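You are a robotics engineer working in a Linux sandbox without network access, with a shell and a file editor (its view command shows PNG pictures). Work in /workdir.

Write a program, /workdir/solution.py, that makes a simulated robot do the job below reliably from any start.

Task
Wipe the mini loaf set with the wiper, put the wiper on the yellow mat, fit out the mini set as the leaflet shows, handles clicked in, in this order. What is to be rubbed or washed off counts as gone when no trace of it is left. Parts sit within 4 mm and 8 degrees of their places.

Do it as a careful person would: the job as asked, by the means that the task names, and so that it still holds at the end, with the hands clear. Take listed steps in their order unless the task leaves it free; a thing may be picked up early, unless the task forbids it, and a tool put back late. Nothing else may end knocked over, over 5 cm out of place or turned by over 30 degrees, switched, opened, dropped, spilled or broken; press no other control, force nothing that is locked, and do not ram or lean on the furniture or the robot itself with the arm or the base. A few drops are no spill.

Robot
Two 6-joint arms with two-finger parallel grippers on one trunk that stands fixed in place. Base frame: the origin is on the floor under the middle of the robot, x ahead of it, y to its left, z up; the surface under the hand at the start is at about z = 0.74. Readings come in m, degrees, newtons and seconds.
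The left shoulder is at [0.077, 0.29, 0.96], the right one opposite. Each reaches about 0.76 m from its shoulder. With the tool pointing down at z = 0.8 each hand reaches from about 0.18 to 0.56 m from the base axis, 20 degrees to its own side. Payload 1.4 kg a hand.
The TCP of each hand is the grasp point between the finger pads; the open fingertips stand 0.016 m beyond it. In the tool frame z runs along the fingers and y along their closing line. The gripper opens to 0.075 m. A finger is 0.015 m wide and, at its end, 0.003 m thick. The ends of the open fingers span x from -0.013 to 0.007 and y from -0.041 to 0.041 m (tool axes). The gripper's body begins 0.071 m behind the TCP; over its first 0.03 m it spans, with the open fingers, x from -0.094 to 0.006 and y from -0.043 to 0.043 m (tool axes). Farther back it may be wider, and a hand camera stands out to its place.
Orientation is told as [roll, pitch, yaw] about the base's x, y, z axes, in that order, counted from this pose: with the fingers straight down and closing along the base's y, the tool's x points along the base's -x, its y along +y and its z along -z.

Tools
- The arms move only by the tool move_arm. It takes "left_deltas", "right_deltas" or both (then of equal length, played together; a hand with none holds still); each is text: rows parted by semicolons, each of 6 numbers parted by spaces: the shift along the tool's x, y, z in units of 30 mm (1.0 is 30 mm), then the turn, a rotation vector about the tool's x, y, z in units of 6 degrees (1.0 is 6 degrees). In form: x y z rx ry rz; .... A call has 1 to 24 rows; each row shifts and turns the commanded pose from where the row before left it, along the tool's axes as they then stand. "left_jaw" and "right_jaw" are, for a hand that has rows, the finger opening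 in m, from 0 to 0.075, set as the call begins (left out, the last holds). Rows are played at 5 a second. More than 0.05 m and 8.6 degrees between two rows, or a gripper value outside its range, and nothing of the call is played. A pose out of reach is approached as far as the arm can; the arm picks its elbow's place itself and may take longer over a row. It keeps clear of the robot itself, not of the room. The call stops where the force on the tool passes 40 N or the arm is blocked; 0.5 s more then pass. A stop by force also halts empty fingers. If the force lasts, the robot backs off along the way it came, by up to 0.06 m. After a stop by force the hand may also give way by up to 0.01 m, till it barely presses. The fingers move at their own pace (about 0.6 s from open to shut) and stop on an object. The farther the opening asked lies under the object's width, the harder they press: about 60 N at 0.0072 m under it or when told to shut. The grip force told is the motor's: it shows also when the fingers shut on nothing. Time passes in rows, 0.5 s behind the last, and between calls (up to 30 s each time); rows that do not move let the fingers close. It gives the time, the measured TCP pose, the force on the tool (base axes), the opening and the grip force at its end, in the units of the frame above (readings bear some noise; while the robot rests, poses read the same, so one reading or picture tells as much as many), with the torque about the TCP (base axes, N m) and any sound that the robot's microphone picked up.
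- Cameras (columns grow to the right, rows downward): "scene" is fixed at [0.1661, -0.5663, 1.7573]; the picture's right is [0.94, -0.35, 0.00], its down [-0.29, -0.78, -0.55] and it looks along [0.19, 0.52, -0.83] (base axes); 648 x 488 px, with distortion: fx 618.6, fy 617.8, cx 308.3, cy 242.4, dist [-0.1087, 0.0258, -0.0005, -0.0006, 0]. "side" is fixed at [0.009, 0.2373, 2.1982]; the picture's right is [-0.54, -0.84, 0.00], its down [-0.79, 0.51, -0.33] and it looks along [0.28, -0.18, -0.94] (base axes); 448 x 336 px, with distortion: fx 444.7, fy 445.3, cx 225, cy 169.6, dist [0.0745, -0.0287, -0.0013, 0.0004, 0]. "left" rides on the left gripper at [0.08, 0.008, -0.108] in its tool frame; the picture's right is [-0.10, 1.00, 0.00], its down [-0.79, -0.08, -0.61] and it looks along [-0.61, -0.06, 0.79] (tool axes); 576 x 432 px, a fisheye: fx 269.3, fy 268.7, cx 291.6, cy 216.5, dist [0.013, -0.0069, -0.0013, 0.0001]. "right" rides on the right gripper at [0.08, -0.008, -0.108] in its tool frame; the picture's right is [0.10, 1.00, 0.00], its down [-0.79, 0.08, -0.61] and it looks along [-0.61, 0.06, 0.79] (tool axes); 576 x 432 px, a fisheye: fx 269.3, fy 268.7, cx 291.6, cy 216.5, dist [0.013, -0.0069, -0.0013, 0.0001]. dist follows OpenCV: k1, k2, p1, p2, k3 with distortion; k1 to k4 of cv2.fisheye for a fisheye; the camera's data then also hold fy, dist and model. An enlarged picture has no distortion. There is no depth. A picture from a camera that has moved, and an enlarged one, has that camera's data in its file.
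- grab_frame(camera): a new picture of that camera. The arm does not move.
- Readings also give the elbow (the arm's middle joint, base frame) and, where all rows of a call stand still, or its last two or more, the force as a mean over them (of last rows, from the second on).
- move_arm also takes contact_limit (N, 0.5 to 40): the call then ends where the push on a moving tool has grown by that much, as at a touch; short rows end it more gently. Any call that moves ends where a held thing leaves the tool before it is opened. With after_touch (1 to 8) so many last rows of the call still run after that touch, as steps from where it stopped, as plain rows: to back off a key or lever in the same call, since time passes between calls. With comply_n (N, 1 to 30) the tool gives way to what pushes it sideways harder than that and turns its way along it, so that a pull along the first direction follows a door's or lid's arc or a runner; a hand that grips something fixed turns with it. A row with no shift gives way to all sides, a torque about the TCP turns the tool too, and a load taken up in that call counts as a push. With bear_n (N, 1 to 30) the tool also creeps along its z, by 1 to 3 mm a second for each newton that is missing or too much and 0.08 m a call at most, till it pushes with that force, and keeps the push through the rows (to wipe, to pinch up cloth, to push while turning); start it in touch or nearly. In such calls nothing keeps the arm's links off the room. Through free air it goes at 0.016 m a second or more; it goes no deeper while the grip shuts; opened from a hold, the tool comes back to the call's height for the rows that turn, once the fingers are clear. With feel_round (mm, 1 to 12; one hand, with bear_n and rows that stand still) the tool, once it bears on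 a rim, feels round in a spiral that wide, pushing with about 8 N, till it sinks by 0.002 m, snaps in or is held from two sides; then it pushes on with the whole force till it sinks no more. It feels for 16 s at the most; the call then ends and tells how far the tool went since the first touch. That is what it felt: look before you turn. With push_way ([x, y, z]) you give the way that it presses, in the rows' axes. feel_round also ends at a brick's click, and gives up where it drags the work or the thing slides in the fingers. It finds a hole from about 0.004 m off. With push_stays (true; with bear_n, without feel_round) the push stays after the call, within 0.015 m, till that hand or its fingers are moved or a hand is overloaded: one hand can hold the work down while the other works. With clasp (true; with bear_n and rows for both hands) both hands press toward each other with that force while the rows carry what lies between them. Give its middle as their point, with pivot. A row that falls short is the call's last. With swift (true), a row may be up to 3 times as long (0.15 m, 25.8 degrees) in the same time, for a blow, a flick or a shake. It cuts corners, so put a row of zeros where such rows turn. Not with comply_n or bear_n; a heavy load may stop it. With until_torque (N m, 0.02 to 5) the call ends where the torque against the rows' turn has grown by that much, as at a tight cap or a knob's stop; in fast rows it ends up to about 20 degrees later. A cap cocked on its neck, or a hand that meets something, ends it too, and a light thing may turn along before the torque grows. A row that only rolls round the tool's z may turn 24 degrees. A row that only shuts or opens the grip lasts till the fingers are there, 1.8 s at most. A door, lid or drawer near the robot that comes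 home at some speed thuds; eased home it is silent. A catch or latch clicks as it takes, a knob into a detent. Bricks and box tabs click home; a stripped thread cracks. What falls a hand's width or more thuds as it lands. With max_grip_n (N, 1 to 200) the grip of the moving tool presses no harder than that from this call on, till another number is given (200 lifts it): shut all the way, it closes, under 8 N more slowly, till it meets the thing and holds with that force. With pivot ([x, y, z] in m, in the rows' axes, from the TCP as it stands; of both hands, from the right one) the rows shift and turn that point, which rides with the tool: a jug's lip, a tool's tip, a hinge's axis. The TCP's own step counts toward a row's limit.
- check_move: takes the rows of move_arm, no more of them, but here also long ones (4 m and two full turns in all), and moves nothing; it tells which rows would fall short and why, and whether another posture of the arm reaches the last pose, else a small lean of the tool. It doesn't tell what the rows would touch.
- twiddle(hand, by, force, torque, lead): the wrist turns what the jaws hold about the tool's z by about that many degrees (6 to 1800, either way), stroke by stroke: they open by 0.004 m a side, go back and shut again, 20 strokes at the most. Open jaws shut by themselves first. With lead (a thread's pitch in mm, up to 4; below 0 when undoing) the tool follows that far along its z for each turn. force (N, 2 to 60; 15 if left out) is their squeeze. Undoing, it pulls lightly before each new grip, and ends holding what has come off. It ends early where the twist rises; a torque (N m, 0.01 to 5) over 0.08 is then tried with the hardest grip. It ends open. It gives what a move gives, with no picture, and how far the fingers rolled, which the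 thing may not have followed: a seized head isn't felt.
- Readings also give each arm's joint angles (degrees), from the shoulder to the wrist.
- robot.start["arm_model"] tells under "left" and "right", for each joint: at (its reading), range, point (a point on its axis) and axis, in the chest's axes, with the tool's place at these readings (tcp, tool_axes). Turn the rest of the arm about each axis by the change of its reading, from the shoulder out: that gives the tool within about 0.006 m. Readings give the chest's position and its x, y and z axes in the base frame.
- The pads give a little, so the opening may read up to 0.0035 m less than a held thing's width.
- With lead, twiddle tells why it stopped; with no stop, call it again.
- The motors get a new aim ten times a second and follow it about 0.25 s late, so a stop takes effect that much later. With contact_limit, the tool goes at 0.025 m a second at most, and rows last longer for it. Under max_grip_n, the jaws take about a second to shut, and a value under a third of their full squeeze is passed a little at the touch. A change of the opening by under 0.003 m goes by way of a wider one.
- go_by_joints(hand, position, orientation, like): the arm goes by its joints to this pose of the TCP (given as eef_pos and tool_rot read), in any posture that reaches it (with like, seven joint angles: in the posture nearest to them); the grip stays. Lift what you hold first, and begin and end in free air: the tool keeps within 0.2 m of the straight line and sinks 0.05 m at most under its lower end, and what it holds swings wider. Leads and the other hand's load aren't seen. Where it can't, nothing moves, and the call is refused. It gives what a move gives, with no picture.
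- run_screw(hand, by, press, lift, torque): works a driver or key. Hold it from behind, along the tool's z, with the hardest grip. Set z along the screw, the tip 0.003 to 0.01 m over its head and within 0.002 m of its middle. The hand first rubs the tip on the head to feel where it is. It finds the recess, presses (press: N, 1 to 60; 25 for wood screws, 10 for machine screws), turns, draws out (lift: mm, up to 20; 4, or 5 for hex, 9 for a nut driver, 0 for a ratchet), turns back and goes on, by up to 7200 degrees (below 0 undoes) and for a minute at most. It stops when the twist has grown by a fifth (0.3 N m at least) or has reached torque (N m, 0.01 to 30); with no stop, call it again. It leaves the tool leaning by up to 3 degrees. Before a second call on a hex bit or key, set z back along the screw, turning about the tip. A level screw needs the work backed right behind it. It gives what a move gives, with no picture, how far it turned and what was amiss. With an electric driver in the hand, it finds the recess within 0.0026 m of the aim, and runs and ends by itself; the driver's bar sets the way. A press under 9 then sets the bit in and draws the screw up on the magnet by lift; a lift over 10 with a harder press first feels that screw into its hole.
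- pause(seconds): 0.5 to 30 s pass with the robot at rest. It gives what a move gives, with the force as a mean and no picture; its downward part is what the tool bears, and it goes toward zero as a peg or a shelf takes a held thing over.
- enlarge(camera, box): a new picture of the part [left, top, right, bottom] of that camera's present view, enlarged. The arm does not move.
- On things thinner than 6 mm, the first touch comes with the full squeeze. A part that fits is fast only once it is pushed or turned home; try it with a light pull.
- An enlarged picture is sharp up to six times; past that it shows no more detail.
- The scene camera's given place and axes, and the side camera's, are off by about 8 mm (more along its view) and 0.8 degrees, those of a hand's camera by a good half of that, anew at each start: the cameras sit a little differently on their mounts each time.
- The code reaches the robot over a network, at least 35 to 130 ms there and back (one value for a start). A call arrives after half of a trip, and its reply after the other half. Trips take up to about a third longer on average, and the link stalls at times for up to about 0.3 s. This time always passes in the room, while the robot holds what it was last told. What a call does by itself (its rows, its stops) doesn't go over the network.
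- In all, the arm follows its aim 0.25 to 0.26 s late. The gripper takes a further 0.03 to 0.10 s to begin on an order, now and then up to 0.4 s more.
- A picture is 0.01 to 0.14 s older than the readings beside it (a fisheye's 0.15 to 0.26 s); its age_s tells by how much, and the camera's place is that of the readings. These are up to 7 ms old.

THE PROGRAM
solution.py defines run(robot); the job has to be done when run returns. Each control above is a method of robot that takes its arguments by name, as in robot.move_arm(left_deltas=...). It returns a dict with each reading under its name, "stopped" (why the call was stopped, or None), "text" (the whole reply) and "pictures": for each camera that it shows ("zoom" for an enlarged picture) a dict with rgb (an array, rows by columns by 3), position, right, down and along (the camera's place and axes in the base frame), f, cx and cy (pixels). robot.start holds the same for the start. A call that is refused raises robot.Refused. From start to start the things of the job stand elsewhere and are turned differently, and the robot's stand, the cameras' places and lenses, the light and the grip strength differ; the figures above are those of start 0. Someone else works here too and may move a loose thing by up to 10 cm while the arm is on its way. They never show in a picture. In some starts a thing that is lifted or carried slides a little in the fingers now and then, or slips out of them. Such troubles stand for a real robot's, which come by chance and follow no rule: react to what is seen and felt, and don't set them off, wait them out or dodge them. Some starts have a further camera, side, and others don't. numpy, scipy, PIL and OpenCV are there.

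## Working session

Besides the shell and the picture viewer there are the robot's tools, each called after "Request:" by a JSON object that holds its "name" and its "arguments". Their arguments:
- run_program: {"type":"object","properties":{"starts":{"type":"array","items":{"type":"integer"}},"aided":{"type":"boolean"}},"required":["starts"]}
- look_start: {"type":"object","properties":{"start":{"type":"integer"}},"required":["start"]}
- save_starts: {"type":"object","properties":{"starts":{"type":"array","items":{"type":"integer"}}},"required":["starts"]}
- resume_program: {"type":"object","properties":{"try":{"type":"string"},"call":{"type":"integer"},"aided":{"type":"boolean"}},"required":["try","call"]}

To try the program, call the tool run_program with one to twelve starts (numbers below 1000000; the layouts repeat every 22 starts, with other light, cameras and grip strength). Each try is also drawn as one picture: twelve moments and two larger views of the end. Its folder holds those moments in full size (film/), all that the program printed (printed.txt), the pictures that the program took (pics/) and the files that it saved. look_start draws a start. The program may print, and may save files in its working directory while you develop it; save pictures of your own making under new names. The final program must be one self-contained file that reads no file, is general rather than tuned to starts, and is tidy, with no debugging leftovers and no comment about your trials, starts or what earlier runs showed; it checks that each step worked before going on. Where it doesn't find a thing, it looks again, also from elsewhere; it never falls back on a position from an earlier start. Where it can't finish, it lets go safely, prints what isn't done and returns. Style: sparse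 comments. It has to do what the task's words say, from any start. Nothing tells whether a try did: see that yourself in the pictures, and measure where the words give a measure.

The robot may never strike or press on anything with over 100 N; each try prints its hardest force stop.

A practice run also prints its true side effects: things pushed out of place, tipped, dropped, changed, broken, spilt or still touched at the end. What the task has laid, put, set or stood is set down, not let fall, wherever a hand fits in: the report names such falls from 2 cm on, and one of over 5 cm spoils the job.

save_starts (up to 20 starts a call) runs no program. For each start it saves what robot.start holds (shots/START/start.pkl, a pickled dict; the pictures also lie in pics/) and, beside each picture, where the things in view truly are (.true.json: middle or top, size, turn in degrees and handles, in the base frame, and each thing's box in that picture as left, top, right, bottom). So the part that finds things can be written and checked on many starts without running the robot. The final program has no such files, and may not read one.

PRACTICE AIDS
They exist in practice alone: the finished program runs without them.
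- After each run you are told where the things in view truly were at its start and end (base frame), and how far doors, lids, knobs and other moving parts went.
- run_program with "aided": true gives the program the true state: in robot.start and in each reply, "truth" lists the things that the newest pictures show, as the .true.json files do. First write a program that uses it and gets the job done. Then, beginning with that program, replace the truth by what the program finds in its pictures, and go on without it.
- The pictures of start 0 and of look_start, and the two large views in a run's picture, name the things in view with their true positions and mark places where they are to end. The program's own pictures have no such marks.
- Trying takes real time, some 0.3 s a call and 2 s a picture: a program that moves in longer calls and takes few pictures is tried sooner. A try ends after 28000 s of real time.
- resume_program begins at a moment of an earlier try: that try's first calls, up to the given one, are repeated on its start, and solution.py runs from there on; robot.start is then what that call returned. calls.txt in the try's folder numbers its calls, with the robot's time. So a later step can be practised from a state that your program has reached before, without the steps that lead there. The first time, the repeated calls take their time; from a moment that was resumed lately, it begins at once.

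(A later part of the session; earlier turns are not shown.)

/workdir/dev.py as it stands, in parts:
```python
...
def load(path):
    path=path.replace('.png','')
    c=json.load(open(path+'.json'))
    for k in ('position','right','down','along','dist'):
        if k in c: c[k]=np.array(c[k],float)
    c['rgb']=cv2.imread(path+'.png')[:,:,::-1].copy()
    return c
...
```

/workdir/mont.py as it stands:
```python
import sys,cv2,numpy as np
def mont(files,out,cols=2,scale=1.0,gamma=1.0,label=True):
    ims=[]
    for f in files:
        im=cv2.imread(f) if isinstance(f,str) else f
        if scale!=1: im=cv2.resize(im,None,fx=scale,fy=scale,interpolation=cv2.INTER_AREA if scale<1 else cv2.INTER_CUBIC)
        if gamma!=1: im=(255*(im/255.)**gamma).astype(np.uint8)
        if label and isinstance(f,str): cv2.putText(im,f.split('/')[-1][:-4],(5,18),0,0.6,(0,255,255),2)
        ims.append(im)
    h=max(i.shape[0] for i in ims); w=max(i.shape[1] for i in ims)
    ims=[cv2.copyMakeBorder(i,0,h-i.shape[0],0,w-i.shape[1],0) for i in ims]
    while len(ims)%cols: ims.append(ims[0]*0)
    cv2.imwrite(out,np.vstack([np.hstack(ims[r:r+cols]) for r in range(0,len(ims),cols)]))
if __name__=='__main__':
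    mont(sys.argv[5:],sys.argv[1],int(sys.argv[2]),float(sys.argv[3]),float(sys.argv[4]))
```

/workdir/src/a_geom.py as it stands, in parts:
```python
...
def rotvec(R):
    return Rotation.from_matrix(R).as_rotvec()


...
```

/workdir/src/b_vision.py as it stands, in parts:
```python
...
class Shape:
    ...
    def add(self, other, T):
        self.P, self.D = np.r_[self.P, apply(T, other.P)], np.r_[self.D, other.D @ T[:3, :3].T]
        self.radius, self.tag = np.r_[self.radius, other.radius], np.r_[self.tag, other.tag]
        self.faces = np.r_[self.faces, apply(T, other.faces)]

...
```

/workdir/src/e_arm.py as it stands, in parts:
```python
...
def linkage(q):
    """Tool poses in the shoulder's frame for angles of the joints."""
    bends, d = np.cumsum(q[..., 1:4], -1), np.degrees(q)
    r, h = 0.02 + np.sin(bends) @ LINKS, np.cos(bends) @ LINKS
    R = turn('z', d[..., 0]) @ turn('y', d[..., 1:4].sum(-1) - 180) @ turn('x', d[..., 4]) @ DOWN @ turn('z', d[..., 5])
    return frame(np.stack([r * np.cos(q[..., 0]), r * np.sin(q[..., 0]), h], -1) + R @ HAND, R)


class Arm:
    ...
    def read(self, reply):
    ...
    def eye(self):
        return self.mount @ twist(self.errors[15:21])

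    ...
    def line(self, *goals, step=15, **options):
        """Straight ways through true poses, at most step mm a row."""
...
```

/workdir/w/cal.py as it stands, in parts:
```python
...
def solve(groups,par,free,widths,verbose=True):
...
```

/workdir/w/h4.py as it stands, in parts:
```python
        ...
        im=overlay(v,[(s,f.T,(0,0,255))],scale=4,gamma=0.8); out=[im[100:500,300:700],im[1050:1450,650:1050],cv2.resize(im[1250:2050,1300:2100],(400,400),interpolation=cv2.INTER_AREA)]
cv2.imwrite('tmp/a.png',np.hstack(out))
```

```bash
cd /workdir; HIDE="see (left|right) w|see scene|see side" ./lg 20 5 "CHECKPOINT fit_dividers" | head -48
```

```text
198 316s CHECKPOINT fit_dividers
198 316s ROUTE lid left [7.2, 7.2, inf] stand from [334.72 295.66 739.99] -83 tip [-82.3   0.   15.5] dir [ 0.    0.28 -0.96] slant 0 0 to [330. 115. 740.] -68
198 316s travel right lifts [0] [ 160. -525.  980.]
200 326s travel left lifts [0] [320.27 376.74 815.94]
204 330s see left z lid s 0.79 t 0.40 n 162 off 2.4 [-0.7 -0.   1.1  0.   0.   0.1] [v204_93]
206 334s grip at [-0.1  -0.49  0.1  -0.12  0.04  0.08] [-0.9  1.2  2.6]
207 335s shut lid 0.0024 [ 0.38 -0.48  1.   -0.12  0.14  0.07]
209 337s CHECKPOINT picked
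209 337s travel left lifts [0] [294.35 189.31 794.82]
213 340s see left z lid s 0.90 t 0.66 n 140 off 0.9 [-0.2  0.1  0.2  0.1 -0.  -0. ] [v213_96]
218 348s ROUTE lid right [0.9] direct from [330. 115. 740.] -68 tip [-82.3   0.   15.5] dir [ 0.    0.56 -0.83] slant 0 0 to [ 0. 98. 50.] 0
218 348s travel left lifts [0] [160. 525. 980.]
219 351s travel right lifts [0] [290.24 187.61 813.76]
221 359s TEXT ["right hand out of reach, approached as far as the arm can: row 8 (row 8: the arm would meet the robot's body; short by 0.003 m and 0.0 degrees)"]
224 360s see right z lid s 0.88 t 0.79 n 157 off 0.7 [-0.1 -0.1  0.1  0.1  0.  -0. ] [v224_99]
225 363s TEXT ["right hand out of reach, approached as far as the arm can: row 1 (row 1: the arm would meet the robot's body; short by 0.016 m and 0.0 degrees)"]
226 363s TEXT ["right hand out of reach, approached as far as the arm can: row 1 (row 1: the arm would meet the robot's body; short by 0.024 m and 1.0 degrees)"]
227 364s TEXT ["right hand out of reach, approached as far as the arm can: row 1 (row 1: the arm would meet the robot's body; short by 0.004 m and 0.0 degrees)"]
227 364s grip at [-26.56  -3.32 -37.13   0.24   0.46  -0.47] [ 0.1 -1.2 -0.4]
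228 365s shut lid 0.0 [-28.09  -2.36 -36.82   0.05   0.06  -0.35]
230 368s ROUTE lid right [0.9] direct from [329.79 116.28 740.  ] -68 tip [-82.3   0.   15.5] dir [ 0.    0.56 -0.83] slant 0 0 to [ 0. 98. 50.] 0
230 368s travel right lifts [0] [290.56 189.19 813.75]
234 370s see right z lid s 0.85 t 0.69 n 157 off 0.4 [-0.1  0.   0.   0.  -0.1 -0.1] [v234_102]
237 374s grip at [-29.27  -2.99 -38.91   0.12   0.    -0.09] [0.7 2.  0.5]
238 375s shut lid 0.0 [-29.    -3.05 -38.62   0.13   0.    -0.07]
240 378s ROUTE lid right [0.9] direct from [328.87 116.79 739.93] -68 tip [-82.3   0.   15.5] dir [ 0.    0.56 -0.83] slant 0 0 to [ 0. 98. 50.] 0
240 378s travel right lifts [0] [289.25 189.69 813.46]
244 380s see right z lid s 0.85 t 0.69 n 157 off 0.6 [-0.1 -0.   0.1  0.  -0.  -0.1] [v244_105]
247 384s grip at [-28.98  -2.42 -39.36   0.12  -0.09  -0.16] [ 0.5 -0.3  0. ]
248 385s shut lid 0.0002 [-28.35  -2.07 -38.56   0.02  -0.09  -0.16]
250 388s ROUTE lid right [0.9] direct from [329.61 116.67 740.09] -68 tip [-82.3   0.   15.5] dir [ 0.    0.56 -0.83] slant 0 0 to [ 0. 98. 50.] 0
250 388s travel right lifts [0] [290.2  189.65 813.64]
254 390s see right z lid s 0.86 t 0.70 n 157 off 0.5 [-0.1 -0.1  0.1  0.  -0.  -0.1] [v254_108]
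257 395s grip at [-29.17  -2.61 -39.98   0.01  -0.07  -0.2 ] [-1.2 -2.5 -0.4]
258 396s shut lid 0.0 [-28.8   -2.51 -38.97  -0.12  -0.27  -0.13]
260 399s ROUTE lid right [0.9] direct from [329.7  116.65 739.93] -68 tip [-82.3   0.   15.5] dir [ 0.    0.56 -0.83] slant 0 0 to [ 0. 98. 50.] 0
260 399s travel right lifts [0] [290.29 189.72 813.39]
264 401s see right z lid s 0.86 t 0.72 n 157 off 0.6 [-0.1 -0.1  0.1  0.  -0.  -0.1] [v264_111]
267 406s grip at [-28.72  -2.68 -39.63   0.24   0.11  -0.22] [-0.2 -0.6  0.9]
268 407s shut lid 0.0 [-29.02  -2.07 -39.13   0.15   0.    -0.07]
270 409s ROUTE lid right [0.9] direct from [329.69 116.63 739.99] -68 tip [-82.3   0.   15.5] dir [ 0.    0.56 -0.83] slant 0 0 to [ 0. 98. 50.] 0
270 409s travel right lifts [0] [290.25 189.63 813.53]
274 412s see right z lid s 0.85 t 0.68 n 157 off 0.5 [-0.1 -0.   0.1  0.  -0.1 -0.1] [v274_114]
277 417s grip at [-30.14  -2.68 -40.11   0.14   0.13  -0.22] [ 0.1 -0.1 -0.5]
278 418s shut lid 0.0 [-30.54  -2.2  -39.54   0.02  -0.07  -0.13]
280 420s ROUTE lid right [0.9] direct from [329.49 116.55 739.98] -68 tip [-82.3   0.   15.5] dir [ 0.    0.56 -0.83] slant 0 0 to [ 0. 98. 50.] 0
280 420s travel right lifts [0] [290.01 189.54 813.5 ]
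284 422s see right z lid s 0.85 t 0.68 n 157 off 0.5 [-0.1 -0.   0.   0.  -0.  -0.1] [v284_117]
```

```bash
cd /workdir; cat w/kp.py; cat dev.py | head -60
```

```text
from dev import *
A=[];b=[]
for f in glob.glob('runs/01[67]_start*/moves.pkl'):
    for (n,side,l,free,meant,goal,way,bias,c,q,F) in pickle.load(open(f,'rb')):
        T=linkage(q); J=np.zeros((6,6))
        for j in range(6):
            T2=linkage(q+1e-6*np.eye(6)[j]); J[:3,j]=(T2[:3,3]-T[:3,3])/1e-6; J[3:,j]=rotvec(T2[:3,:3]@T[:3,:3].T)/1e-6
        M=inv(J.T)[:3]
        if np.abs(c-q).max()>0.2: continue
        A.append(np.c_[M*(c-q),M]); b.append(F)
A=np.concatenate(A); b=np.concatenate(b)
w=np.ones(len(b))
for _ in range(10):
    x=np.linalg.lstsq(A*w[:,None],b*w,rcond=None)[0]; r=A@x-b; w=1/np.sqrt(1+(r/1.0)**2)
print(len(b),x,r.std(),b.std(),np.median(np.abs(r)))
import os; os.environ['OFFLINE']='1'
import json,glob,cv2,numpy as np,pickle,sys,os,time
for _f in sorted(glob.glob('/workdir/src/[a-z]_*.py')): exec(compile(open(_f).read(),_f,'exec'))
from mont import mont
np.set_printoptions(precision=2,suppress=True,linewidth=170)
def load(path):
    path=path.replace('.png','')
    c=json.load(open(path+'.json'))
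    for k in ('position','right','down','along','dist'):
        if k in c: c[k]=np.array(c[k],float)
    c['rgb']=cv2.imread(path+'.png')[:,:,::-1].copy()
    return c
def pic(run,n,start='*'):
    return load(glob.glob(f'/workdir/runs/{run:03d}_start{start}/pics/{n:03d}_*.png')[0])
def truth(i):
    th={}
    for f in glob.glob(f'/workdir/shots/{i%22}/pics/*.true.json'):
        for x in json.load(open(f))['things']:
            th[(x['name'],tuple(x.get('centre',x.get('top'))))]=x
    return [th[k] for k in sorted(th)]
def named(i,name): return [t for t in truth(i) if name in t['name']]
def overlay(view,items,scale=2,gamma=0.7,crop=None):
    im=cv2.resize(view.rgb[:,:,::-1],None,fx=scale,fy=scale,interpolation=cv2.INTER_CUBIC)
    im=(255*(im/255.)**gamma).astype(np.uint8)
    for it in items:
        shape,T,col=it[:3]
        uv,n,J,seen=view.samples(shape,T,it[3] if len(it)>3 else NO_FACES)
        for p in ((uv[seen]+0.5)*scale-0.5): cv2.circle(im,(int(p[0]*8),int(p[1]*8)),8,col,-1,cv2.LINE_AA,3)
    if crop: im=im[crop[1]*scale:crop[3]*scale,crop[0]*scale:crop[2]*scale].copy()
    return im
def rect(v,origin,ax,ay,w,h,res=0.0002,grid=0.01,gamma=0.75):
    u=np.arange(-w/2,w/2,res); vv=np.arange(-h/2,h/2,res)
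    P=np.array(origin)+u[None,:,None]*np.array(ax)-vv[:,None,None]*np.array(ay)
    uv=v.project(apply(inv(v.pose),P)).astype(np.float32)
    im=cv2.remap(v.rgb[:,:,::-1],uv[...,0],uv[...,1],cv2.INTER_CUBIC)
    im=(255*(im/255.)**gamma).astype(np.uint8)
    for k in range(-30,31):
        x=int(round((k*grid+w/2)/res)); y=int(round((-k*grid+h/2)/res))
        cv2.putText(im,str(round(k*grid*1000)),(x-5,12),0,0.4,(0,255,255)); cv2.putText(im,str(round(k*grid*1000)),(2,y+4),0,0.4,(0,255,255))
        for j in range(-30,31):
            cv2.circle(im,(x,int(round((-j*grid+h/2)/res))),1,(0,0,255),-1)
    return im
def mmdeg(T):
    v=untwist(T); return np.r_[v[:3]*1000,np.degrees(v[3:])]
def shot(run,start,call):
    d=f'/workdir/runs/{run:03d}_start{start}'
    calls=[l.split() for l in open(d+'/calls.txt')]
    k=sum(1 for c in calls[:call] if c[3] in('grab_frame','enlarge'))
    f=[x for x in sorted(glob.glob(d+'/pics/*.png'),key=lambda x:int(os.path.basename(x).split('_')[0])) if not os.path.basename(x).startswith('000')]
    return View(load(f[k-1]))
```

```bash
cd /workdir; cat > w/kp.py <<'EOF'
from dev import *
A=[];B=[];Q=[]
for f in glob.glob('runs/0[12][089]_start*/moves.pkl'):
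    for (n,side,l,free,meant,goal,way,bias,c,q,F) in pickle.load(open(f,'rb')):
        if len(F)<6: continue
        T=linkage(q); J=np.zeros((6,6))
        for j in range(6):
            T2=linkage(q+1e-6*np.eye(6)[j]); J[:3,j]=(T2[:3,3]-T[:3,3])/1e-6; J[3:,j]=rotvec(T2[:3,:3]@T[:3,:3].T)/1e-6
        Q.append(np.r_[side,np.degrees(q),np.degrees(np.abs(c-q).max()),T[:3,3]*1000])
        if np.abs(c-q).max()>0.25 or free: continue
        A.append(c-q); B.append(J.T@F)
A=np.array(A);B=np.array(B);Q=np.array(Q)
for j in range(6):
    a,b=A[:,j],B[:,j]; w=np.ones(len(a))
    for _ in range(10):
        x=np.linalg.lstsq(np.c_[a,np.ones_like(a)]*w[:,None],b*w,rcond=None)[0]; r=x[0]*a+x[1]-b; w=1/np.sqrt(1+(r/np.median(np.abs(r))/2)**2)
    print(j,len(a),x,np.corrcoef(a,b)[0,1],np.median(np.abs(r)))
inw=-Q[:,0]*Q[:,1]
o=np.argsort(-inw)
seen=set()
for i in o[:400]:
    k=tuple((Q[i,:4]/3).round())
    if k not in seen: seen.add(k); print(Q[i].round(1))
EOF
./py w/kp.py | head -50
```

```text
0 549 [-31.33   0.01] -0.3780652795888721 0.20903171463151413
1 549 [-57.95  -0.05] -0.7782537847763941 0.42051051791095073
2 549 [-46.71  -0.02] -0.4683566237405467 0.4430953906857319
3 549 [-12.44  -0.02] -0.4422802150538048 0.290326642288366
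4 549 [-12.46   0.01] -0.7539330334194814 0.08598641043215761
5 549 [-8.52 -0.01] -0.42508808091818395 0.05776103264044052
[  -1.    69.7   51.7   49.5   53.6  -25.9   40.6    9.8  233.2  494.9 -113.2]
[  -1.    69.6   52.5   52.3   49.9  -26.    40.3    9.3  233.3  493.  -132.2]
[  -1.    69.6   52.2   53.5   48.9  -26.    40.3    8.1  233.2  492.2 -133.9]
[  -1.    69.5   50.9   50.7   52.9  -25.9   40.1    9.3  234.1  492.5 -111.7]
[ -1.   69.5  48.8  47.7  57.5 -23.9  42.4   9.1 228.1 495.9 -83.2]
[ -1.   69.5  48.6  50.   55.8 -24.   42.5   8.5 227.2 492.8 -91.7]
[ -1.   69.5  50.6  45.7  58.3 -25.8  40.1  10.6 234.7 494.5 -88.3]
[  -1.    69.4   52.6   52.9   49.5  -25.7   40.2    8.5  234.3  491.3 -135.5]
[  -1.    68.9   51.2   55.6   45.8  -23.1   42.9    8.8  232.8  497.7 -134.5]
[  -1.    68.9   49.4   53.6   49.3  -22.9   42.9    9.3  232.7  498.1 -111.7]
[  -1.    66.7   56.5   56.5   40.4  -23.9   40.9    0.8  255.1  487.6 -180.8]
[  -1.    66.7   54.3   55.6   43.1  -23.9   40.9    0.9  255.5  488.5 -158.9]
[  -1.    66.6   51.8   54.5   47.   -23.2   40.7    1.4  253.5  486.2 -135.4]
[  -1.    66.4   55.    54.6   43.6  -23.5   40.8    0.6  257.3  489.1 -160.9]
[  -1.    63.3   56.2   42.3   69.   -23.    62.9    0.6  260.   453.2 -131.3]
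[  -1.    63.3   57.9   45.6   64.   -23.    63.     0.9  260.1  453.6 -159.5]
[  -1.    63.3   59.2   48.    60.2  -23.    62.8    0.8  259.6  452.7 -180. ]
[  -1.    62.7   54.6   51.2   58.5   -6.4   41.3    0.4  225.6  459.2 -158.4]
[  -1.    62.6   56.6   52.5   55.2   -6.3   41.2    0.3  226.1  459.6 -180.3]
[  -1.    62.6   53.5   48.3   62.1   -6.6   40.8    0.3  228.1  461.2 -136.6]
[  -1.    62.    58.9   44.9   65.7  -20.2   58.9    0.6  260.3  442.4 -166.9]
[  -1.    62.    57.8   40.3   71.4  -20.    58.7    0.9  261.3  444.3 -138.1]
[  -1.    59.5   53.6   56.7   53.5  -13.7   37.5    0.7  266.6  426.9 -172.9]
[  -1.    59.5   55.6   57.8   50.4  -13.8   37.5    0.6  266.8  426.8 -193.6]
[  -1.    59.5   51.1   55.6   57.   -13.4   37.2    0.8  265.3  425.4 -148.7]
[  -1.    59.4   51.6   53.6   58.5  -13.7   37.5    0.8  268.5  427.6 -144.1]
[   1.   -56.3   54.5   40.9   69.1   21.8  -52.3    1.3  315.8 -419.7 -110.2]
[   1.   -56.2   59.3   50.2   55.    21.9  -52.4    0.5  315.8 -418.2 -189.6]
[  -1.    55.8   50.1   71.5   25.8   13.   -22.2    0.7  281.2  451.9 -187.4]
[  -1.    55.8   47.4   71.1   29.    12.8  -22.4    0.5  281.   450.4 -165.9]
[  -1.    55.8   48.1   69.6   29.8   12.8  -22.2    0.8  283.2  453.6 -165.2]
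[  -1.    55.8   44.9   68.8   33.8   12.8  -22.2    0.7  281.8  451.8 -138.1]
[   1.   -55.8   52.3   40.5   71.4   21.8  -51.6    0.4  317.  -413.2  -90.4]
[   1.   -55.4   53.3   47.1   64.    21.9  -51.7    1.   319.2 -409.2 -127.7]
[  -1.    54.9   46.7   66.2   35.6   12.9  -23.3    1.1  291.6  449.5 -143.2]
[  -1.    54.8   33.1   84.3   34.6   19.3  -27.7    0.6  239.1  400.8 -122.8]
[  -1.    54.8   34.1   85.9   31.    19.3  -27.6    0.5  240.5  402.7 -134.4]
[  -1.    54.3   57.8   51.    47.4   19.   -34.2    0.9  293.5  460.8 -174.3]
[  -1.    54.3   58.9   53.3   43.    19.   -34.1    0.5  294.5  462.1 -191.1]
[  -1.    54.2   45.5   71.5   40.3   15.7  -32.1    0.5  269.3  411.4 -166.1]
[  -1.    54.2   47.8   72.8   36.9   15.7  -32.4    0.5  268.8  410.7 -187.5]
[  -1.    54.    55.4   50.2   50.4   18.7  -34.     0.5  295.1  457.9 -152.1]
[  -1.    53.9   42.6   69.8   45.    15.7  -32.4    0.7  270.5  409.3 -137.7]
[  -1.    53.8   52.3   66.9   32.9   20.6  -34.3    0.6  284.   447.4 -188.9]Exception ignored on flushing sys.stdout:
BrokenPipeError: [Errno 32] Broken pipe
```

```bash
cd /workdir; cat > w/kp2.py <<'EOF'
exec(open('w/kp.py').read().split('for j in range(6):\n    a,b')[0])
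im=np.full((800,1200,3),255,np.uint8)
for j in range(6):
    a,b=np.degrees(A[:,j]),-B[:,j]; ox,oy=200+400*(j%3),200+400*(j//3)
    sa,sb=180/np.percentile(np.abs(a),99.5),180/np.percentile(np.abs(b),99.5)
    cv2.line(im,(ox-190,oy),(ox+190,oy),(200,200,200)); cv2.line(im,(ox,oy-190),(ox,oy+190),(200,200,200))
    for x,y in zip(a,b): cv2.circle(im,(int(ox+x*sa),int(oy-y*sb)),1,(0,0,0),-1)
    k=[80,80,80,10,10,10][j]; x=180/sa
    cv2.line(im,(int(ox-180),int(oy+k*np.radians(x)*sb)),(int(ox+180),int(oy-k*np.radians(x)*sb)),(0,0,255))
    cv2.putText(im,'J%d %.1fdeg %.2fNm'%(j+1,180/sa,180/sb),(ox-190,oy-180),0,0.5,(255,0,0))
cv2.imwrite('tmp/a.png',im)
EOF
./py w/kp2.py
```

```text
(no output)
```

View /workdir/tmp/a.png

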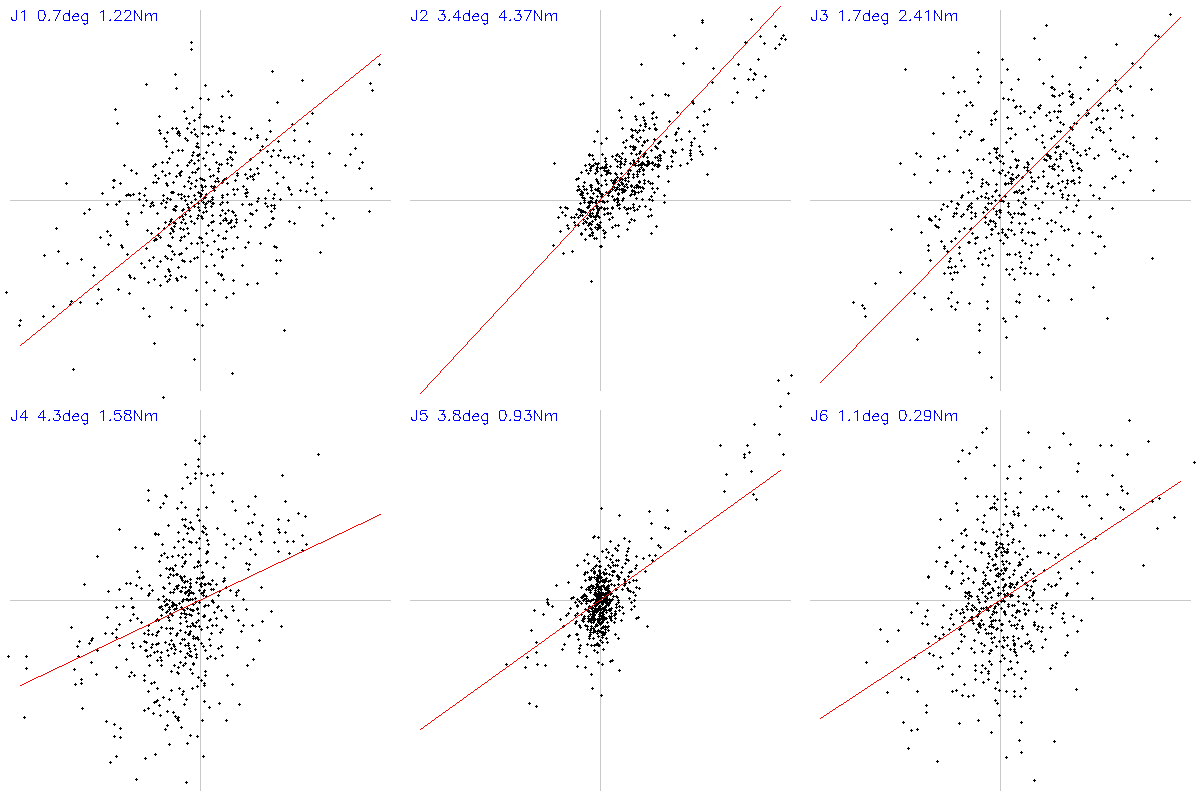

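```bash
cd /workdir; cat > tmp/t.py <<'EOF'
from dev import *
import re
for run,s in ((20,1),(20,9),(20,12),(20,19),(18,4),(18,6),(18,7)):
    d=f'runs/{run:03d}_start{s}'
    ns=[int(l.split()[0]) for l in open(d+'/log.txt') if 'drag press' in l or 'press handle -30' in l][:3]
    for (n,side,l,free,meant,goal,way,bias,c,q,F) in pickle.load(open(d+'/moves.pkl','rb')):
        if n in ns:
            T=linkage(q); J=np.zeros((6,6))
            for j in range(6):
                T2=linkage(q+1e-6*np.eye(6)[j]); J[:3,j]=(T2[:3,3]-T[:3,3])/1e-6; J[3:,j]=rotvec(T2[:3,:3]@T[:3,:3].T)/1e-6
            dq=goal-q
            print(s,n,np.degrees(dq).round(2),F[:3],[np.linalg.solve(J.T,-np.array([80,80,80,k,10,10])*dq).round(2)[[0,1,2,4]] for k in (10,40)])
EOF
./py tmp/t.py
```

```text
1 299 [0.01 0.79 1.49 0.68 1.13 0.1 ] [-0.7  0.3  2.9] [array([15.45,  4.47,  2.27,  3.4 ]), array([13.61,  3.58,  1.5 ,  2.54])]
1 314 [0.04 1.23 0.81 1.08 0.34 0.2 ] [-1.5 -0.6  2.2] [array([2.12, 0.43, 3.21, 0.61]), array([-0.8 , -0.92,  1.99, -0.76])]
1 329 [0.03 1.33 0.51 1.48 0.32 0.16] [0.2 0.3 2.8] [array([-3.3 , -1.09,  3.26, -0.61]), array([-7.28, -2.94,  1.59, -2.48])]
9 297 [0.07 0.76 1.14 1.25 0.05 0.17] [-3.1  0.1  4.2] [array([11.28,  1.94,  1.73,  2.18]), array([7.37, 1.13, 0.39, 0.58])]
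9 312 [ 0.07  1.27  0.09  2.21  0.   -0.  ] [0.9 1.  1.6] [array([-9.57, -1.36,  2.91, -1.73]), array([-15.64,  -1.91,   0.49,  -4.35])]
9 327 [ 0.04  1.15  0.47  1.58 -0.25  0.08] [-0.5  0.   1.9] [array([-2.79, -0.51,  2.79, -0.37]), array([-7.13, -0.89,  1.05, -2.25])]
12 224 [-0.14  1.57 -0.22  2.35  0.39  0.03] [-1.9 -1.5  1.8] [array([-12.71,  -4.78,   3.61,  -2.43]), array([-17.4 ,  -7.61,   0.84,  -5.11])]
12 239 [ 0.04  1.    1.13  1.05  0.68 -0.05] [-2.1  0.   3.2] [array([6.64, 2.68, 2.76, 1.53]), array([4.46, 1.39, 1.54, 0.32])]
12 254 [0.04 1.44 0.19 1.84 0.42 0.01] [-2.1 -2.   3. ] [array([-7.29, -3.  ,  3.5 , -1.29]), array([-11.11,  -5.24,   1.34,  -3.41])]
19 311 [-0.08  0.98  0.81  1.65 -0.05  0.05] [-2.7  0.   2.2] [array([3.04, 0.62, 2.26, 0.64]), array([-1.14, -0.17,  0.45, -1.32])]
19 326 [-0.08  0.86  1.11  1.26  0.08  0.03] [-4.2 -0.5  1.4] [array([8.27, 1.47, 2.  , 1.72]), array([5.  , 0.86, 0.63, 0.21])]
19 358 [ 0.07  2.6   0.45 -2.29 -0.12 -0.37] [-7.8 -7.8  7. ] [array([-6.94, -7.11,  8.06,  0.3 ]), array([-2.55, -2.66, 10.79,  2.11])]
4 36 [-0.16  3.01  0.46 -2.4   3.28  1.23] [-7.   6.  21.2] [array([-6.94, -0.67, 18.38, -0.75]), array([-5.18,  4.56, 23.94,  1.09])]
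4 47 [-0.32  2.73  0.67 -2.32  3.68  0.74] [-4.8  2.1 18.4] [array([-4.81,  1.63, 16.7 , -0.25]), array([-2.94,  6.63, 21.98,  1.57])]
4 58 [-0.49  2.88  0.53 -2.3   3.26  0.58] [-4.3  3.5 17.9] [array([-6.16,  2.47, 17.21, -0.47]), array([-4.14,  7.21, 22.41,  1.37])]
6 53 [-0.68  2.41  0.69 -1.59  3.65  1.49] [-7.8  2.4  9.3] [array([-4.03,  3.09, 10.44,  0.82]), array([-2.45,  5.64, 13.03,  2.38])]
6 79 [ 0.08  2.32  1.5  -2.56 -0.4   0.23] [-3.8 -3.  10.9] [array([3.4 , 0.89, 9.5 , 1.87]), array([ 7.24,  2.28, 13.54,  4.2 ])]
7 50 [ 0.05  2.46 -0.13 -0.57 -0.02 -0.31] [-6.2 -5.7  5.7] [array([-14.6 , -14.43,   6.54,  -1.14]), array([-13.4 , -13.25,   7.21,  -0.68])]
```

```bash
cd /workdir; grep -h "ROUTE div" runs/020_start*/log.txt | cut -d' ' -f4- | cut -c1-150; grep CHECKPOINT runs/020_start12/log.txt | head -12;  grep CHECKPOINT runs/020_start13/log.txt | head -12
```

```text
divider right [11.6, 12.6, 17.9] stand from [ 521.12 -224.55  743.96] 0 tip [ 0.  0. 26.] dir [ 0.    0.66 -0.75] slant 0 3 to [ 0.35 -1.95 13.5 ] 0
divider left [2.5] direct from [540.57   7.45 753.57] 0 tip [ 0.  0. 26.] dir [ 0.   -0.66 -0.75] slant 0 0 to [ 1.5  97.85 13.5 ] 0
divider right [4.0, 9.3] direct from [ 559.3  -224.78  743.87] 0 tip [ 0.  0. 26.] dir [ 0.    0.66 -0.75] slant 3 3 to [ 0.35 -1.95 13.5 ] 0
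divider right [6.7] direct from [ 597.39 -225.13  743.92] 0 tip [ 0.  0. 26.] dir [ 0.    0.47 -0.88] slant 6 0 to [ -1.11 -98.01  13.5 ] 0
divider right [17.0, 18.1, 26.1] stand from [ 526.58 -170.33  743.98] 0 tip [ 0.  0. 26.] dir [ 0.    0.57 -0.82] slant 0 3 to [  1.89 -98.04  13.5 ] 
divider left [8.6] direct from [547.67 -34.32 753.98] 0 tip [ 0.  0. 26.] dir [ 0.   -0.66 -0.75] slant 6 0 to [ 0.05 98.36 13.5 ] 0
divider right [9.1, 16.9] direct from [ 564.66 -170.53  743.93] 0 tip [ 0.  0. 26.] dir [ 0.    0.66 -0.75] slant 3 6 to [ 0.   0.  13.5] 0
divider right [11.7] direct from [ 602.75 -170.49  743.92] 0 tip [ 0.  0. 26.] dir [ 0.    0.66 -0.75] slant 6 3 to [  1.89 -98.04  13.5 ] 0
divider right [12.0, 13.0, 20.6] stand from [ 528.13 -168.75  743.88] 0 tip [ 0.  0. 26.] dir [ 0.    0.57 -0.82] slant 0 3 to [  0.  -98.   13.5] 0
divider left [3.4] direct from [545.38 -32.8  753.93] 0 tip [ 0.  0. 26.] dir [ 0.   -0.66 -0.75] slant 3 0 to [ 0.   97.23 13.5 ] 0
divider right [8.9, 16.4] direct from [ 566.28 -169.28  743.84] 0 tip [ 0.  0. 26.] dir [ 0.    0.66 -0.75] slant 3 6 to [ 0.71 -0.5  13.5 ] 0
divider right [11.3] direct from [ 604.67 -169.28  743.8 ] 0 tip [ 0.  0. 26.] dir [ 0.    0.66 -0.75] slant 6 0 to [  0.  -98.   13.5] 0
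divider left [4.1, 10.6, inf] direct from [526.58 -69.92 743.99] 0 tip [ 0.  0. 26.] dir [ 0.   -0.66 -0.75] slant 0 0 to [ 0.68 97.74 13.5 ] 0
divider left [8.6, inf] direct from [564.57 -69.81 743.87] 0 tip [ 0.  0. 26.] dir [ 0.   -0.66 -0.75] slant 6 0 to [ 0.2   0.39 13.5 ] 0
divider right [11.9, 13.6, inf] stand from [ 523.99 -171.59  744.01] 0 tip [ 0.  0. 26.] dir [ 0.    0.66 -0.75] slant 0 3 to [  0.  -98.   13.5] 0
divider left [2.8] direct from [543.56 -34.65 753.86] 0 tip [ 0.  0. 26.] dir [ 0.   -0.66 -0.75] slant 3 0 to [ 0.96 98.42 13.5 ] 0
divider right [12.5, inf] direct from [ 562.1  -172.18  743.97] 0 tip [ 0.  0. 26.] dir [ 0.    0.66 -0.75] slant 3 6 to [ 1.4  -1.17 13.5 ] 0
divider right [10.0, 10.2, 13.8] stand from [ 518.05 -178.85  743.93] 0 tip [ 0.  0. 26.] dir [ 0.    0.57 -0.82] slant 0 0 to [ -0.1 -98.9  13.5] 0
divider left [2.8] direct from [535.07 -43.06 753.71] 0 tip [ 0.  0. 26.] dir [ 0.   -0.66 -0.75] slant 3 0 to [ 0.11 98.91 13.5 ] 0
divider right [3.3, 6.4] direct from [ 555.86 -179.58  743.9 ] 0 tip [ 0.  0. 26.] dir [ 0.    0.66 -0.75] slant 0 3 to [ 0.   0.  13.5] 0
divider right [4.8] direct from [ 593.86 -179.95  743.85] 0 tip [ 0.  0. 26.] dir [ 0.    0.57 -0.82] slant 3 0 to [ -0.1 -98.9  13.5] 0
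divider right [10.6, 11.8, 18.4] stand from [ 527.22 -213.59  743.92] 0 tip [ 0.  0. 26.] dir [ 0.    0.66 -0.75] slant 0 3 to [ 0.34 -0.3  13.5 ] 0
divider left [1.2] direct from [540.03  18.65 753.93] 0 tip [ 0.  0. 26.] dir [ 0.   -0.57 -0.82] slant 0 0 to [-0.06 97.62 13.5 ] 0
divider right [4.1, 10.1] direct from [ 564.23 -215.56  743.65] 0 tip [ 0.  0. 26.] dir [ 0.    0.66 -0.75] slant 3 3 to [ 0.34 -0.3  13.5 ] 0
divider right [7.9] direct from [ 602.02 -215.92  743.65] 0 tip [ 0.  0. 26.] dir [ 0.    0.57 -0.82] slant 6 0 to [  1.05 -97.48  13.5 ] 0
divider right [12.9, 13.1, 17.8] stand from [ 524.49 -170.47  743.95] 0 tip [ 0.  0. 26.] dir [ 0.    0.66 -0.75] slant 0 3 to [ 0.   0.  13.5] 0
divider left [2.1] direct from [541.93  63.43 753.78] 0 tip [ 0.  0. 26.] dir [ 0.   -0.66 -0.75] slant 0 0 to [ 0.65 97.58 13.5 ] 0
divider right [5.0, 9.6] direct from [ 562.17 -171.15  743.89] 0 tip [ 0.  0. 26.] dir [ 0.    0.66 -0.75] slant 0 3 to [ 0.   0.  13.5] 0
divider right [6.3] direct from [ 599.91 -171.57  743.87] 0 tip [ 0.  0. 26.] dir [ 0.    0.57 -0.82] slant 6 0 to [  0.06 -98.08  13.5 ] 0
divider right [7.9, 9.4, 19.1] direct from [ 525.59 -272.91  743.83] 0 tip [ 0.  0. 26.] dir [ 0.    0.66 -0.75] slant 0 3 to [ 1.18 98.69 13.5 ] 0
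divider right [3.9, 9.9] direct from [ 563.05 -274.57  743.5 ] 0 tip [ 0.  0. 26.] dir [ 0.    0.47 -0.88] slant 3 3 to [-1.07 -0.3  13.5 ] 0
divider right [8.3] direct from [ 601.13 -274.67  743.43] 0 tip [ 0.  0. 26.] dir [ 0.    0.47 -0.88] slant 6 0 to [  0.05 -97.83  13.5 ] 0
divider right [10.1, 11.0, 15.0] stand from [ 515.97 -224.2   743.8 ] 0 tip [ 0.  0. 26.] dir [ 0.    0.57 -0.82] slant 0 3 to [ 1.87  0.15 13.5 ] 0
divider left [1.7] direct from [535.77  11.9  753.65] 0 tip [ 0.  0. 26.] dir [ 0.   -0.66 -0.75] slant 0 0 to [-0.01 98.68 13.5 ] 0
divider right [3.5, 7.5] direct from [ 554.19 -223.4   743.69] 0 tip [ 0.  0. 26.] dir [ 0.    0.66 -0.75] slant 3 0 to [ 1.87  0.15 13.5 ] 0
divider right [5.3] direct from [ 592.11 -223.06  743.7 ] 0 tip [ 0.  0. 26.] dir [ 0.    0.47 -0.88] slant 6 0 to [  0.22 -98.18  13.5 ] 0
divider right [11.7, 12.1, 16.6] stand from [ 520.14 -173.1   743.98] 0 tip [ 0.  0. 26.] dir [ 0.    0.57 -0.82] slant 0 0 to [  1.47 -97.62  13.5 ] 
divider left [3.6] direct from [539.49 -35.81 753.79] 1 tip [ 0.  0. 26.] dir [ 0.   -0.66 -0.75] slant 3 0 to [-0.56 97.43 13.5 ] 0
divider right [5.5, 9.9] direct from [ 558.07 -173.45  744.01] 0 tip [ 0.  0. 26.] dir [ 0.    0.66 -0.75] slant 0 3 to [-0.78 -0.02 13.5 ] 1
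divider right [6.4] direct from [ 596.15 -173.53  744.02] 0 tip [ 0.  0. 26.] dir [ 0.    0.66 -0.75] slant 6 0 to [  1.47 -97.62  13.5 ] 1
divider left [9.4, 10.7, 15.3] direct from [ 514.84 -112.26  743.63] 0 tip [ 0.  0. 29.] dir [ 0.   -0.66 -0.75] slant 6 0 to [ 0.32 98.8  13.5 ] 0
divider right [10.2, 14.7] stand from [ 552.96 -114.09  743.41] 0 tip [ 0.  0. 26.] dir [ 0.    0.66 -0.75] slant 0 0 to [  0.28 -98.46  13.5 ] 0
divider left [1.8] direct from [535.42  20.21 753.54] 0 tip [ 0.  0. 26.] dir [ 0.   -0.66 -0.75] slant 0 0 to [ 0.5   0.65 13.5 ] 0
divider right [6.3] direct from [ 590.63 -115.37  743.34] 0 tip [ 0.  0. 26.] dir [ 0.    0.66 -0.75] slant 3 0 to [  0.28 -98.46  13.5 ] 0
27 70s CHECKPOINT survey
39 94s CHECKPOINT picked
62 123s CHECKPOINT picked
84 152s CHECKPOINT picked
97 167s CHECKPOINT fit_floors
106 180s CHECKPOINT picked
130 212s CHECKPOINT picked
144 227s CHECKPOINT failed
154 244s CHECKPOINT picked
180 282s CHECKPOINT picked
199 309s CHECKPOINT picked
338 597s CHECKPOINT failed
26 70s CHECKPOINT survey
39 95s CHECKPOINT picked
61 125s CHECKPOINT picked
87 168s CHECKPOINT picked
101 183s CHECKPOINT fit_floors
111 198s CHECKPOINT picked
137 239s CHECKPOINT picked
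164 280s CHECKPOINT picked
178 296s CHECKPOINT failed
197 337s CHECKPOINT picked
217 369s CHECKPOINT picked
255 422s CHECKPOINT picked
```

```bash
cd /workdir; HIDE="see (left|right) w loaf|travel|see scene|see side" ./lg 20 0 "CHECKPOINT fit_floors" | head -75
```

```text
104 185s CHECKPOINT fit_floors
104 185s ROUTE divider right [11.6, 12.6, 17.9] stand from [ 521.12 -224.55  743.96] 0 tip [ 0.  0. 26.] dir [ 0.    0.66 -0.75] slant 0 3 to [ 0.35 -1.95 13.5 ] 0
107 192s see right w rack s 0.93 t 0.93 n 41 off 1.1 [ 0.7  0.  -0.5  0.  -0.1  0. ] [v107_53]
107 192s see right w divider s 0.58 t 0.58 n 66 off 1.5 [ 0.4 -0.3 -0.2  0.   0.2  1.4] [v107_54]
108 192s see right z divider s 0.80 t 0.80 n 66 off 4.6 [-0.  -0.2  0.1 -0.1 -0.4 -1.2] [v108_55]
111 197s grip at [ 0.35  1.18  0.3  -0.26 -0.06  0.23] [-3.2  0.  -1.3]
112 198s shut divider 0.0012 [ 0.12  0.69 -0.56 -0.09 -0.06  0.3 ]
114 200s CHECKPOINT picked
117 204s see right w divider s 0.64 t 0.64 n 53 off 4.8 [-1.5  0.9  1.   0.6  0.8  2. ] [v117_57]
118 204s NOSEE right z divider s 0.83 t 0.83 n 53 off 6.1 [-0.9  0.2  0.7  1.2 -0.8  1.2] [v118_58]
119 208s lower divider 32 [-0.94  0.66 31.82] [ 0.7 -0.3  0.2]
120 209s lower divider 25 [-0.46  0.58 24.74] [1.1 0.8 0.6]
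121 209s lower divider 20 [-1.2  -0.08 18.3 ] [-1.4  0.6  0.4]
122 211s press divider -4 [4.68 3.24 5.99] [-2.5 -0.4  1. ]
127 216s NOSEE right w divider s 0.43 t 0.43 n 46 off 4.0 [-0.9 -1.9 -2.  -0.2 -5.9 -1.2] [v127_60]
128 216s NOSEE right z divider s 0.41 t 0.41 n 43 off 2.7 [-0.8  0.5  0.7  0.  -6.4 -1.4] [v128_61]
128 216s sits divider False [-0.  0.  0. -0. -0. -0.]
129 216s snap notsits [v129_62]
129 216s ROUTE divider left [2.5] direct from [540.57   7.45 753.57] 0 tip [ 0.  0. 26.] dir [ 0.   -0.66 -0.75] slant 0 0 to [ 1.5  97.85 13.5 ] 0
135 234s NOSEE left w divider s 0.39 t 0.39 n 43 off 4.9 [-2.1 -1.2  2.  -0.2 -4.8 -2.8] [v135_64]
136 234s NOSEE left z divider s 0.27 t 0.27 n 45 off 3.1 [ 0.  -0.2  0.4 -0.  -7.2 -2.4] [v136_65]
136 234s GIVEN UP divider
136 234s ROUTE divider right [4.0, 9.3] direct from [ 559.3  -224.78  743.87] 0 tip [ 0.  0. 26.] dir [ 0.    0.66 -0.75] slant 3 3 to [ 0.35 -1.95 13.5 ] 0
142 251s see right w rack s 0.71 t 0.71 n 44 off 1.1 [ 0.4 -0.6 -0.1 -0.1 -0.1  0. ] [v142_67]
142 251s see right w divider s 0.80 t 0.80 n 45 off 1.8 [-0.1  0.7  1.1  0.1  0.3  0. ] [v142_68]
143 251s see right z divider s 0.86 t 0.86 n 37 off 1.3 [ 0.2 -0.5 -0.2 -0.  -0.4 -0.1] [v143_69]
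145 255s grip at [-0.95  0.5  -0.47 -0.09 -0.1   0.02] [ 0.6 -1.6  0. ]
146 256s shut divider 0.0016 [-0.22  0.84  0.06 -0.19 -0.1   0.02]
148 259s CHECKPOINT picked
151 262s see right w divider s 0.64 t 0.64 n 54 off 4.7 [-1.4  1.7  0.7  1.6  0.5  2. ] [v151_71]
152 262s see right z divider s 0.85 t 0.85 n 56 off 5.6 [-1.   0.1  0.4  0.7 -0.5  1.1] [v152_72]
153 266s lower divider 32 [-1.19 -0.29 29.46] [ 6.1  1.5 -1.2]
154 267s lower divider 25 [-1.99 -0.55 24.63] [-4.5 -1.7  0.6]
155 268s lower divider 20 [ 2.05 -0.05 21.31] [-4.8 -2.3  1.5]
156 270s press divider -4 [13.    5.47 11.32] [2.1 0.2 3.1]
161 274s see right w divider s 0.60 t 0.60 n 38 off 3.1 [ 0.2 -0.5 -0.5 -0.   3.3 -2.9] [v161_74]
162 274s NOSEE right z divider s 0.41 t 0.41 n 47 off 3.0 [-1.3 -0.2 -0.1 -0.   0.3  0.6] [v162_75]
162 274s sits divider True [ 0.09 -0.29 -0.1  -0.03  3.29 -2.79]
162 274s ROUTE divider right [6.7] direct from [ 597.39 -225.13  743.92] 0 tip [ 0.  0. 26.] dir [ 0.    0.47 -0.88] slant 6 0 to [ -1.11 -98.01  13.5 ] 0
165 285s see right w rack s 0.94 t 0.94 n 55 off 1.3 [ 0.8  0.3 -0.2 -0.  -0.1  0. ] [v165_77]
165 285s see right w divider s 0.66 t 0.66 n 66 off 0.9 [ 0.5 -0.2  0.4  0.2 -0.6 -0.2] [v165_78]
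166 285s see right z divider s 0.88 t 0.88 n 66 off 1.2 [-0.1  0.2 -0.  -0.2  0.3  0.2] [v166_79]
168 290s grip at [-0.36  0.98  0.08 -0.25 -0.1  -0.15] [-1.4  1.3  1. ]
169 291s shut divider 0.0015 [-0.35  0.63 -0.01 -0.01 -0.09 -0.08]
171 294s CHECKPOINT picked
174 297s see right w divider s 0.61 t 0.61 n 57 off 1.4 [ 0.   1.4  0.4  1.   0.3 -0.5] [v174_81]
175 297s see right z divider s 0.78 t 0.78 n 58 off 2.4 [ 0.2  0.5  0.5  1.2 -0.  -0.2] [v175_82]
176 300s lower divider 32 [-1.41 -0.51 31.51] [-3.6 -0.8  0.8]
177 301s lower divider 25 [-0.82 -1.03 23.2 ] [-0.9 -0.3  0.8]
178 302s lower divider 20 [-1.13  0.18 18.9 ] [ 0.  -1.4  0.3]
179 303s press divider -4 [ 1.81  4.1  14.56] [ 1.2 -0.4  7.1]
180 305s lower divider 32 [ 1.66  4.04 32.84] [-0.3 -0.6 -0.9]
181 306s lower divider 25 [ 2.87 -0.98 26.47] [0.8 0.3 0.6]
182 307s lower divider 20 [ 2.03 -1.22 18.47] [-1.9 -1.5  0.6]
183 308s press divider -4 [ 2.89 -0.34  2.28] [ 0.1 -0.3  4.6]
188 313s see right w divider s 0.85 t 0.85 n 51 off 3.3 [ 1.8 -0.9  0.7  0.8  2.2  0.5] [v188_84]
189 313s see right z divider s 0.97 t 0.97 n 47 off 1.4 [ 0.3  0.1  0.3  0.1  0.2 -0.2] [v189_85]
189 313s sits divider True [ 1.14 -0.47  0.22  0.62  2.41  0.31]
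189 313s CHECKPOINT fit_dividers
189 313s ROUTE lid left [7.8, 7.9, 7.8] stand from [336.02 289.8  739.95] -75 tip [-82.3   0.   15.5] dir [ 0.    0.28 -0.96] slant 0 0 to [330. 115. 740.] -68
194 326s see left w lid s 0.76 t 0.45 n 163 off 2.3 [-2.  -2.2  2.1  0.3  0.2  0.1] [v194_87]
195 326s see left z lid s 0.76 t 0.48 n 163 off 1.9 [-0.3  0.   0.9  0.2  0.1  0. ] [v195_88]
198 332s grip at [-0.8   0.12 -0.77 -0.12 -0.35 -0.21] [ 2.4  0.9 -0.9]
199 333s shut lid 0.0021 [-2.04  0.7  -0.73 -0.25 -0.36  0.01]
201 335s CHECKPOINT picked
204 338s see left w lid s 0.88 t 0.46 n 136 off 0.8 [-0.2 -0.1 -0.1  0.1 -0.1 -0.3] [v204_90]
205 338s see left z lid s 0.89 t 0.52 n 136 off 1.4 [-0.4  0.   0.2  0.1 -0.  -0.1] [v205_91]
210 346s ROUTE lid right [1.5] direct from [330. 115. 740.] -68 tip [-82.3   0.   15.5] dir [ 0.    0.56 -0.83] slant 0 0 to [ 0. 98. 50.] 0
215 358s see right w lid s 0.88 t 0.73 n 157 off 0.7 [-0.2  0.8  0.4  0.1 -0.1 -0.5] [v215_93]
216 358s see right z lid s 0.88 t 0.74 n 157 off 1.0 [-0.1 -0.2  0.3  0.  -0.  -0.1] [v216_94]
217 361s TEXT ["right hand out of reach, approached as far as the arm can: row 1 (row 1: the arm would meet the robot's body; short by 0.015 m and 1.0 degrees)"]
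218 362s TEXT ["right hand out of reach, approached as far as the arm can: row 1 (row 1: the arm would meet the robot's body; short by 0.025 m and 1.0 degrees)"]
219 363s grip at [-24.67  -0.69 -38.03  -0.28   0.26  -0.73] [-0.1 -1.5 -0.2]
220 364s shut lid 0.0001 [-24.58  -0.54 -38.09  -0.37   0.26  -0.72]
222 366s ROUTE lid right [1.5] direct from [330.34 115.32 740.14] -68 tip [-82.3   0.   15.5] dir [ 0.    0.56 -0.83] slant 0 0 to [ 0. 98. 50.] 0
```

```bash
cd /workdir/runs/020_start0; python3 ../../mont.py /workdir/tmp/a.png 3 0.9 1.0 v108_55.jpg v118_58.jpg v152_72.jpg v175_82.jpg v128_61.jpg v129_62.jpg
```

```text
(no output)
```

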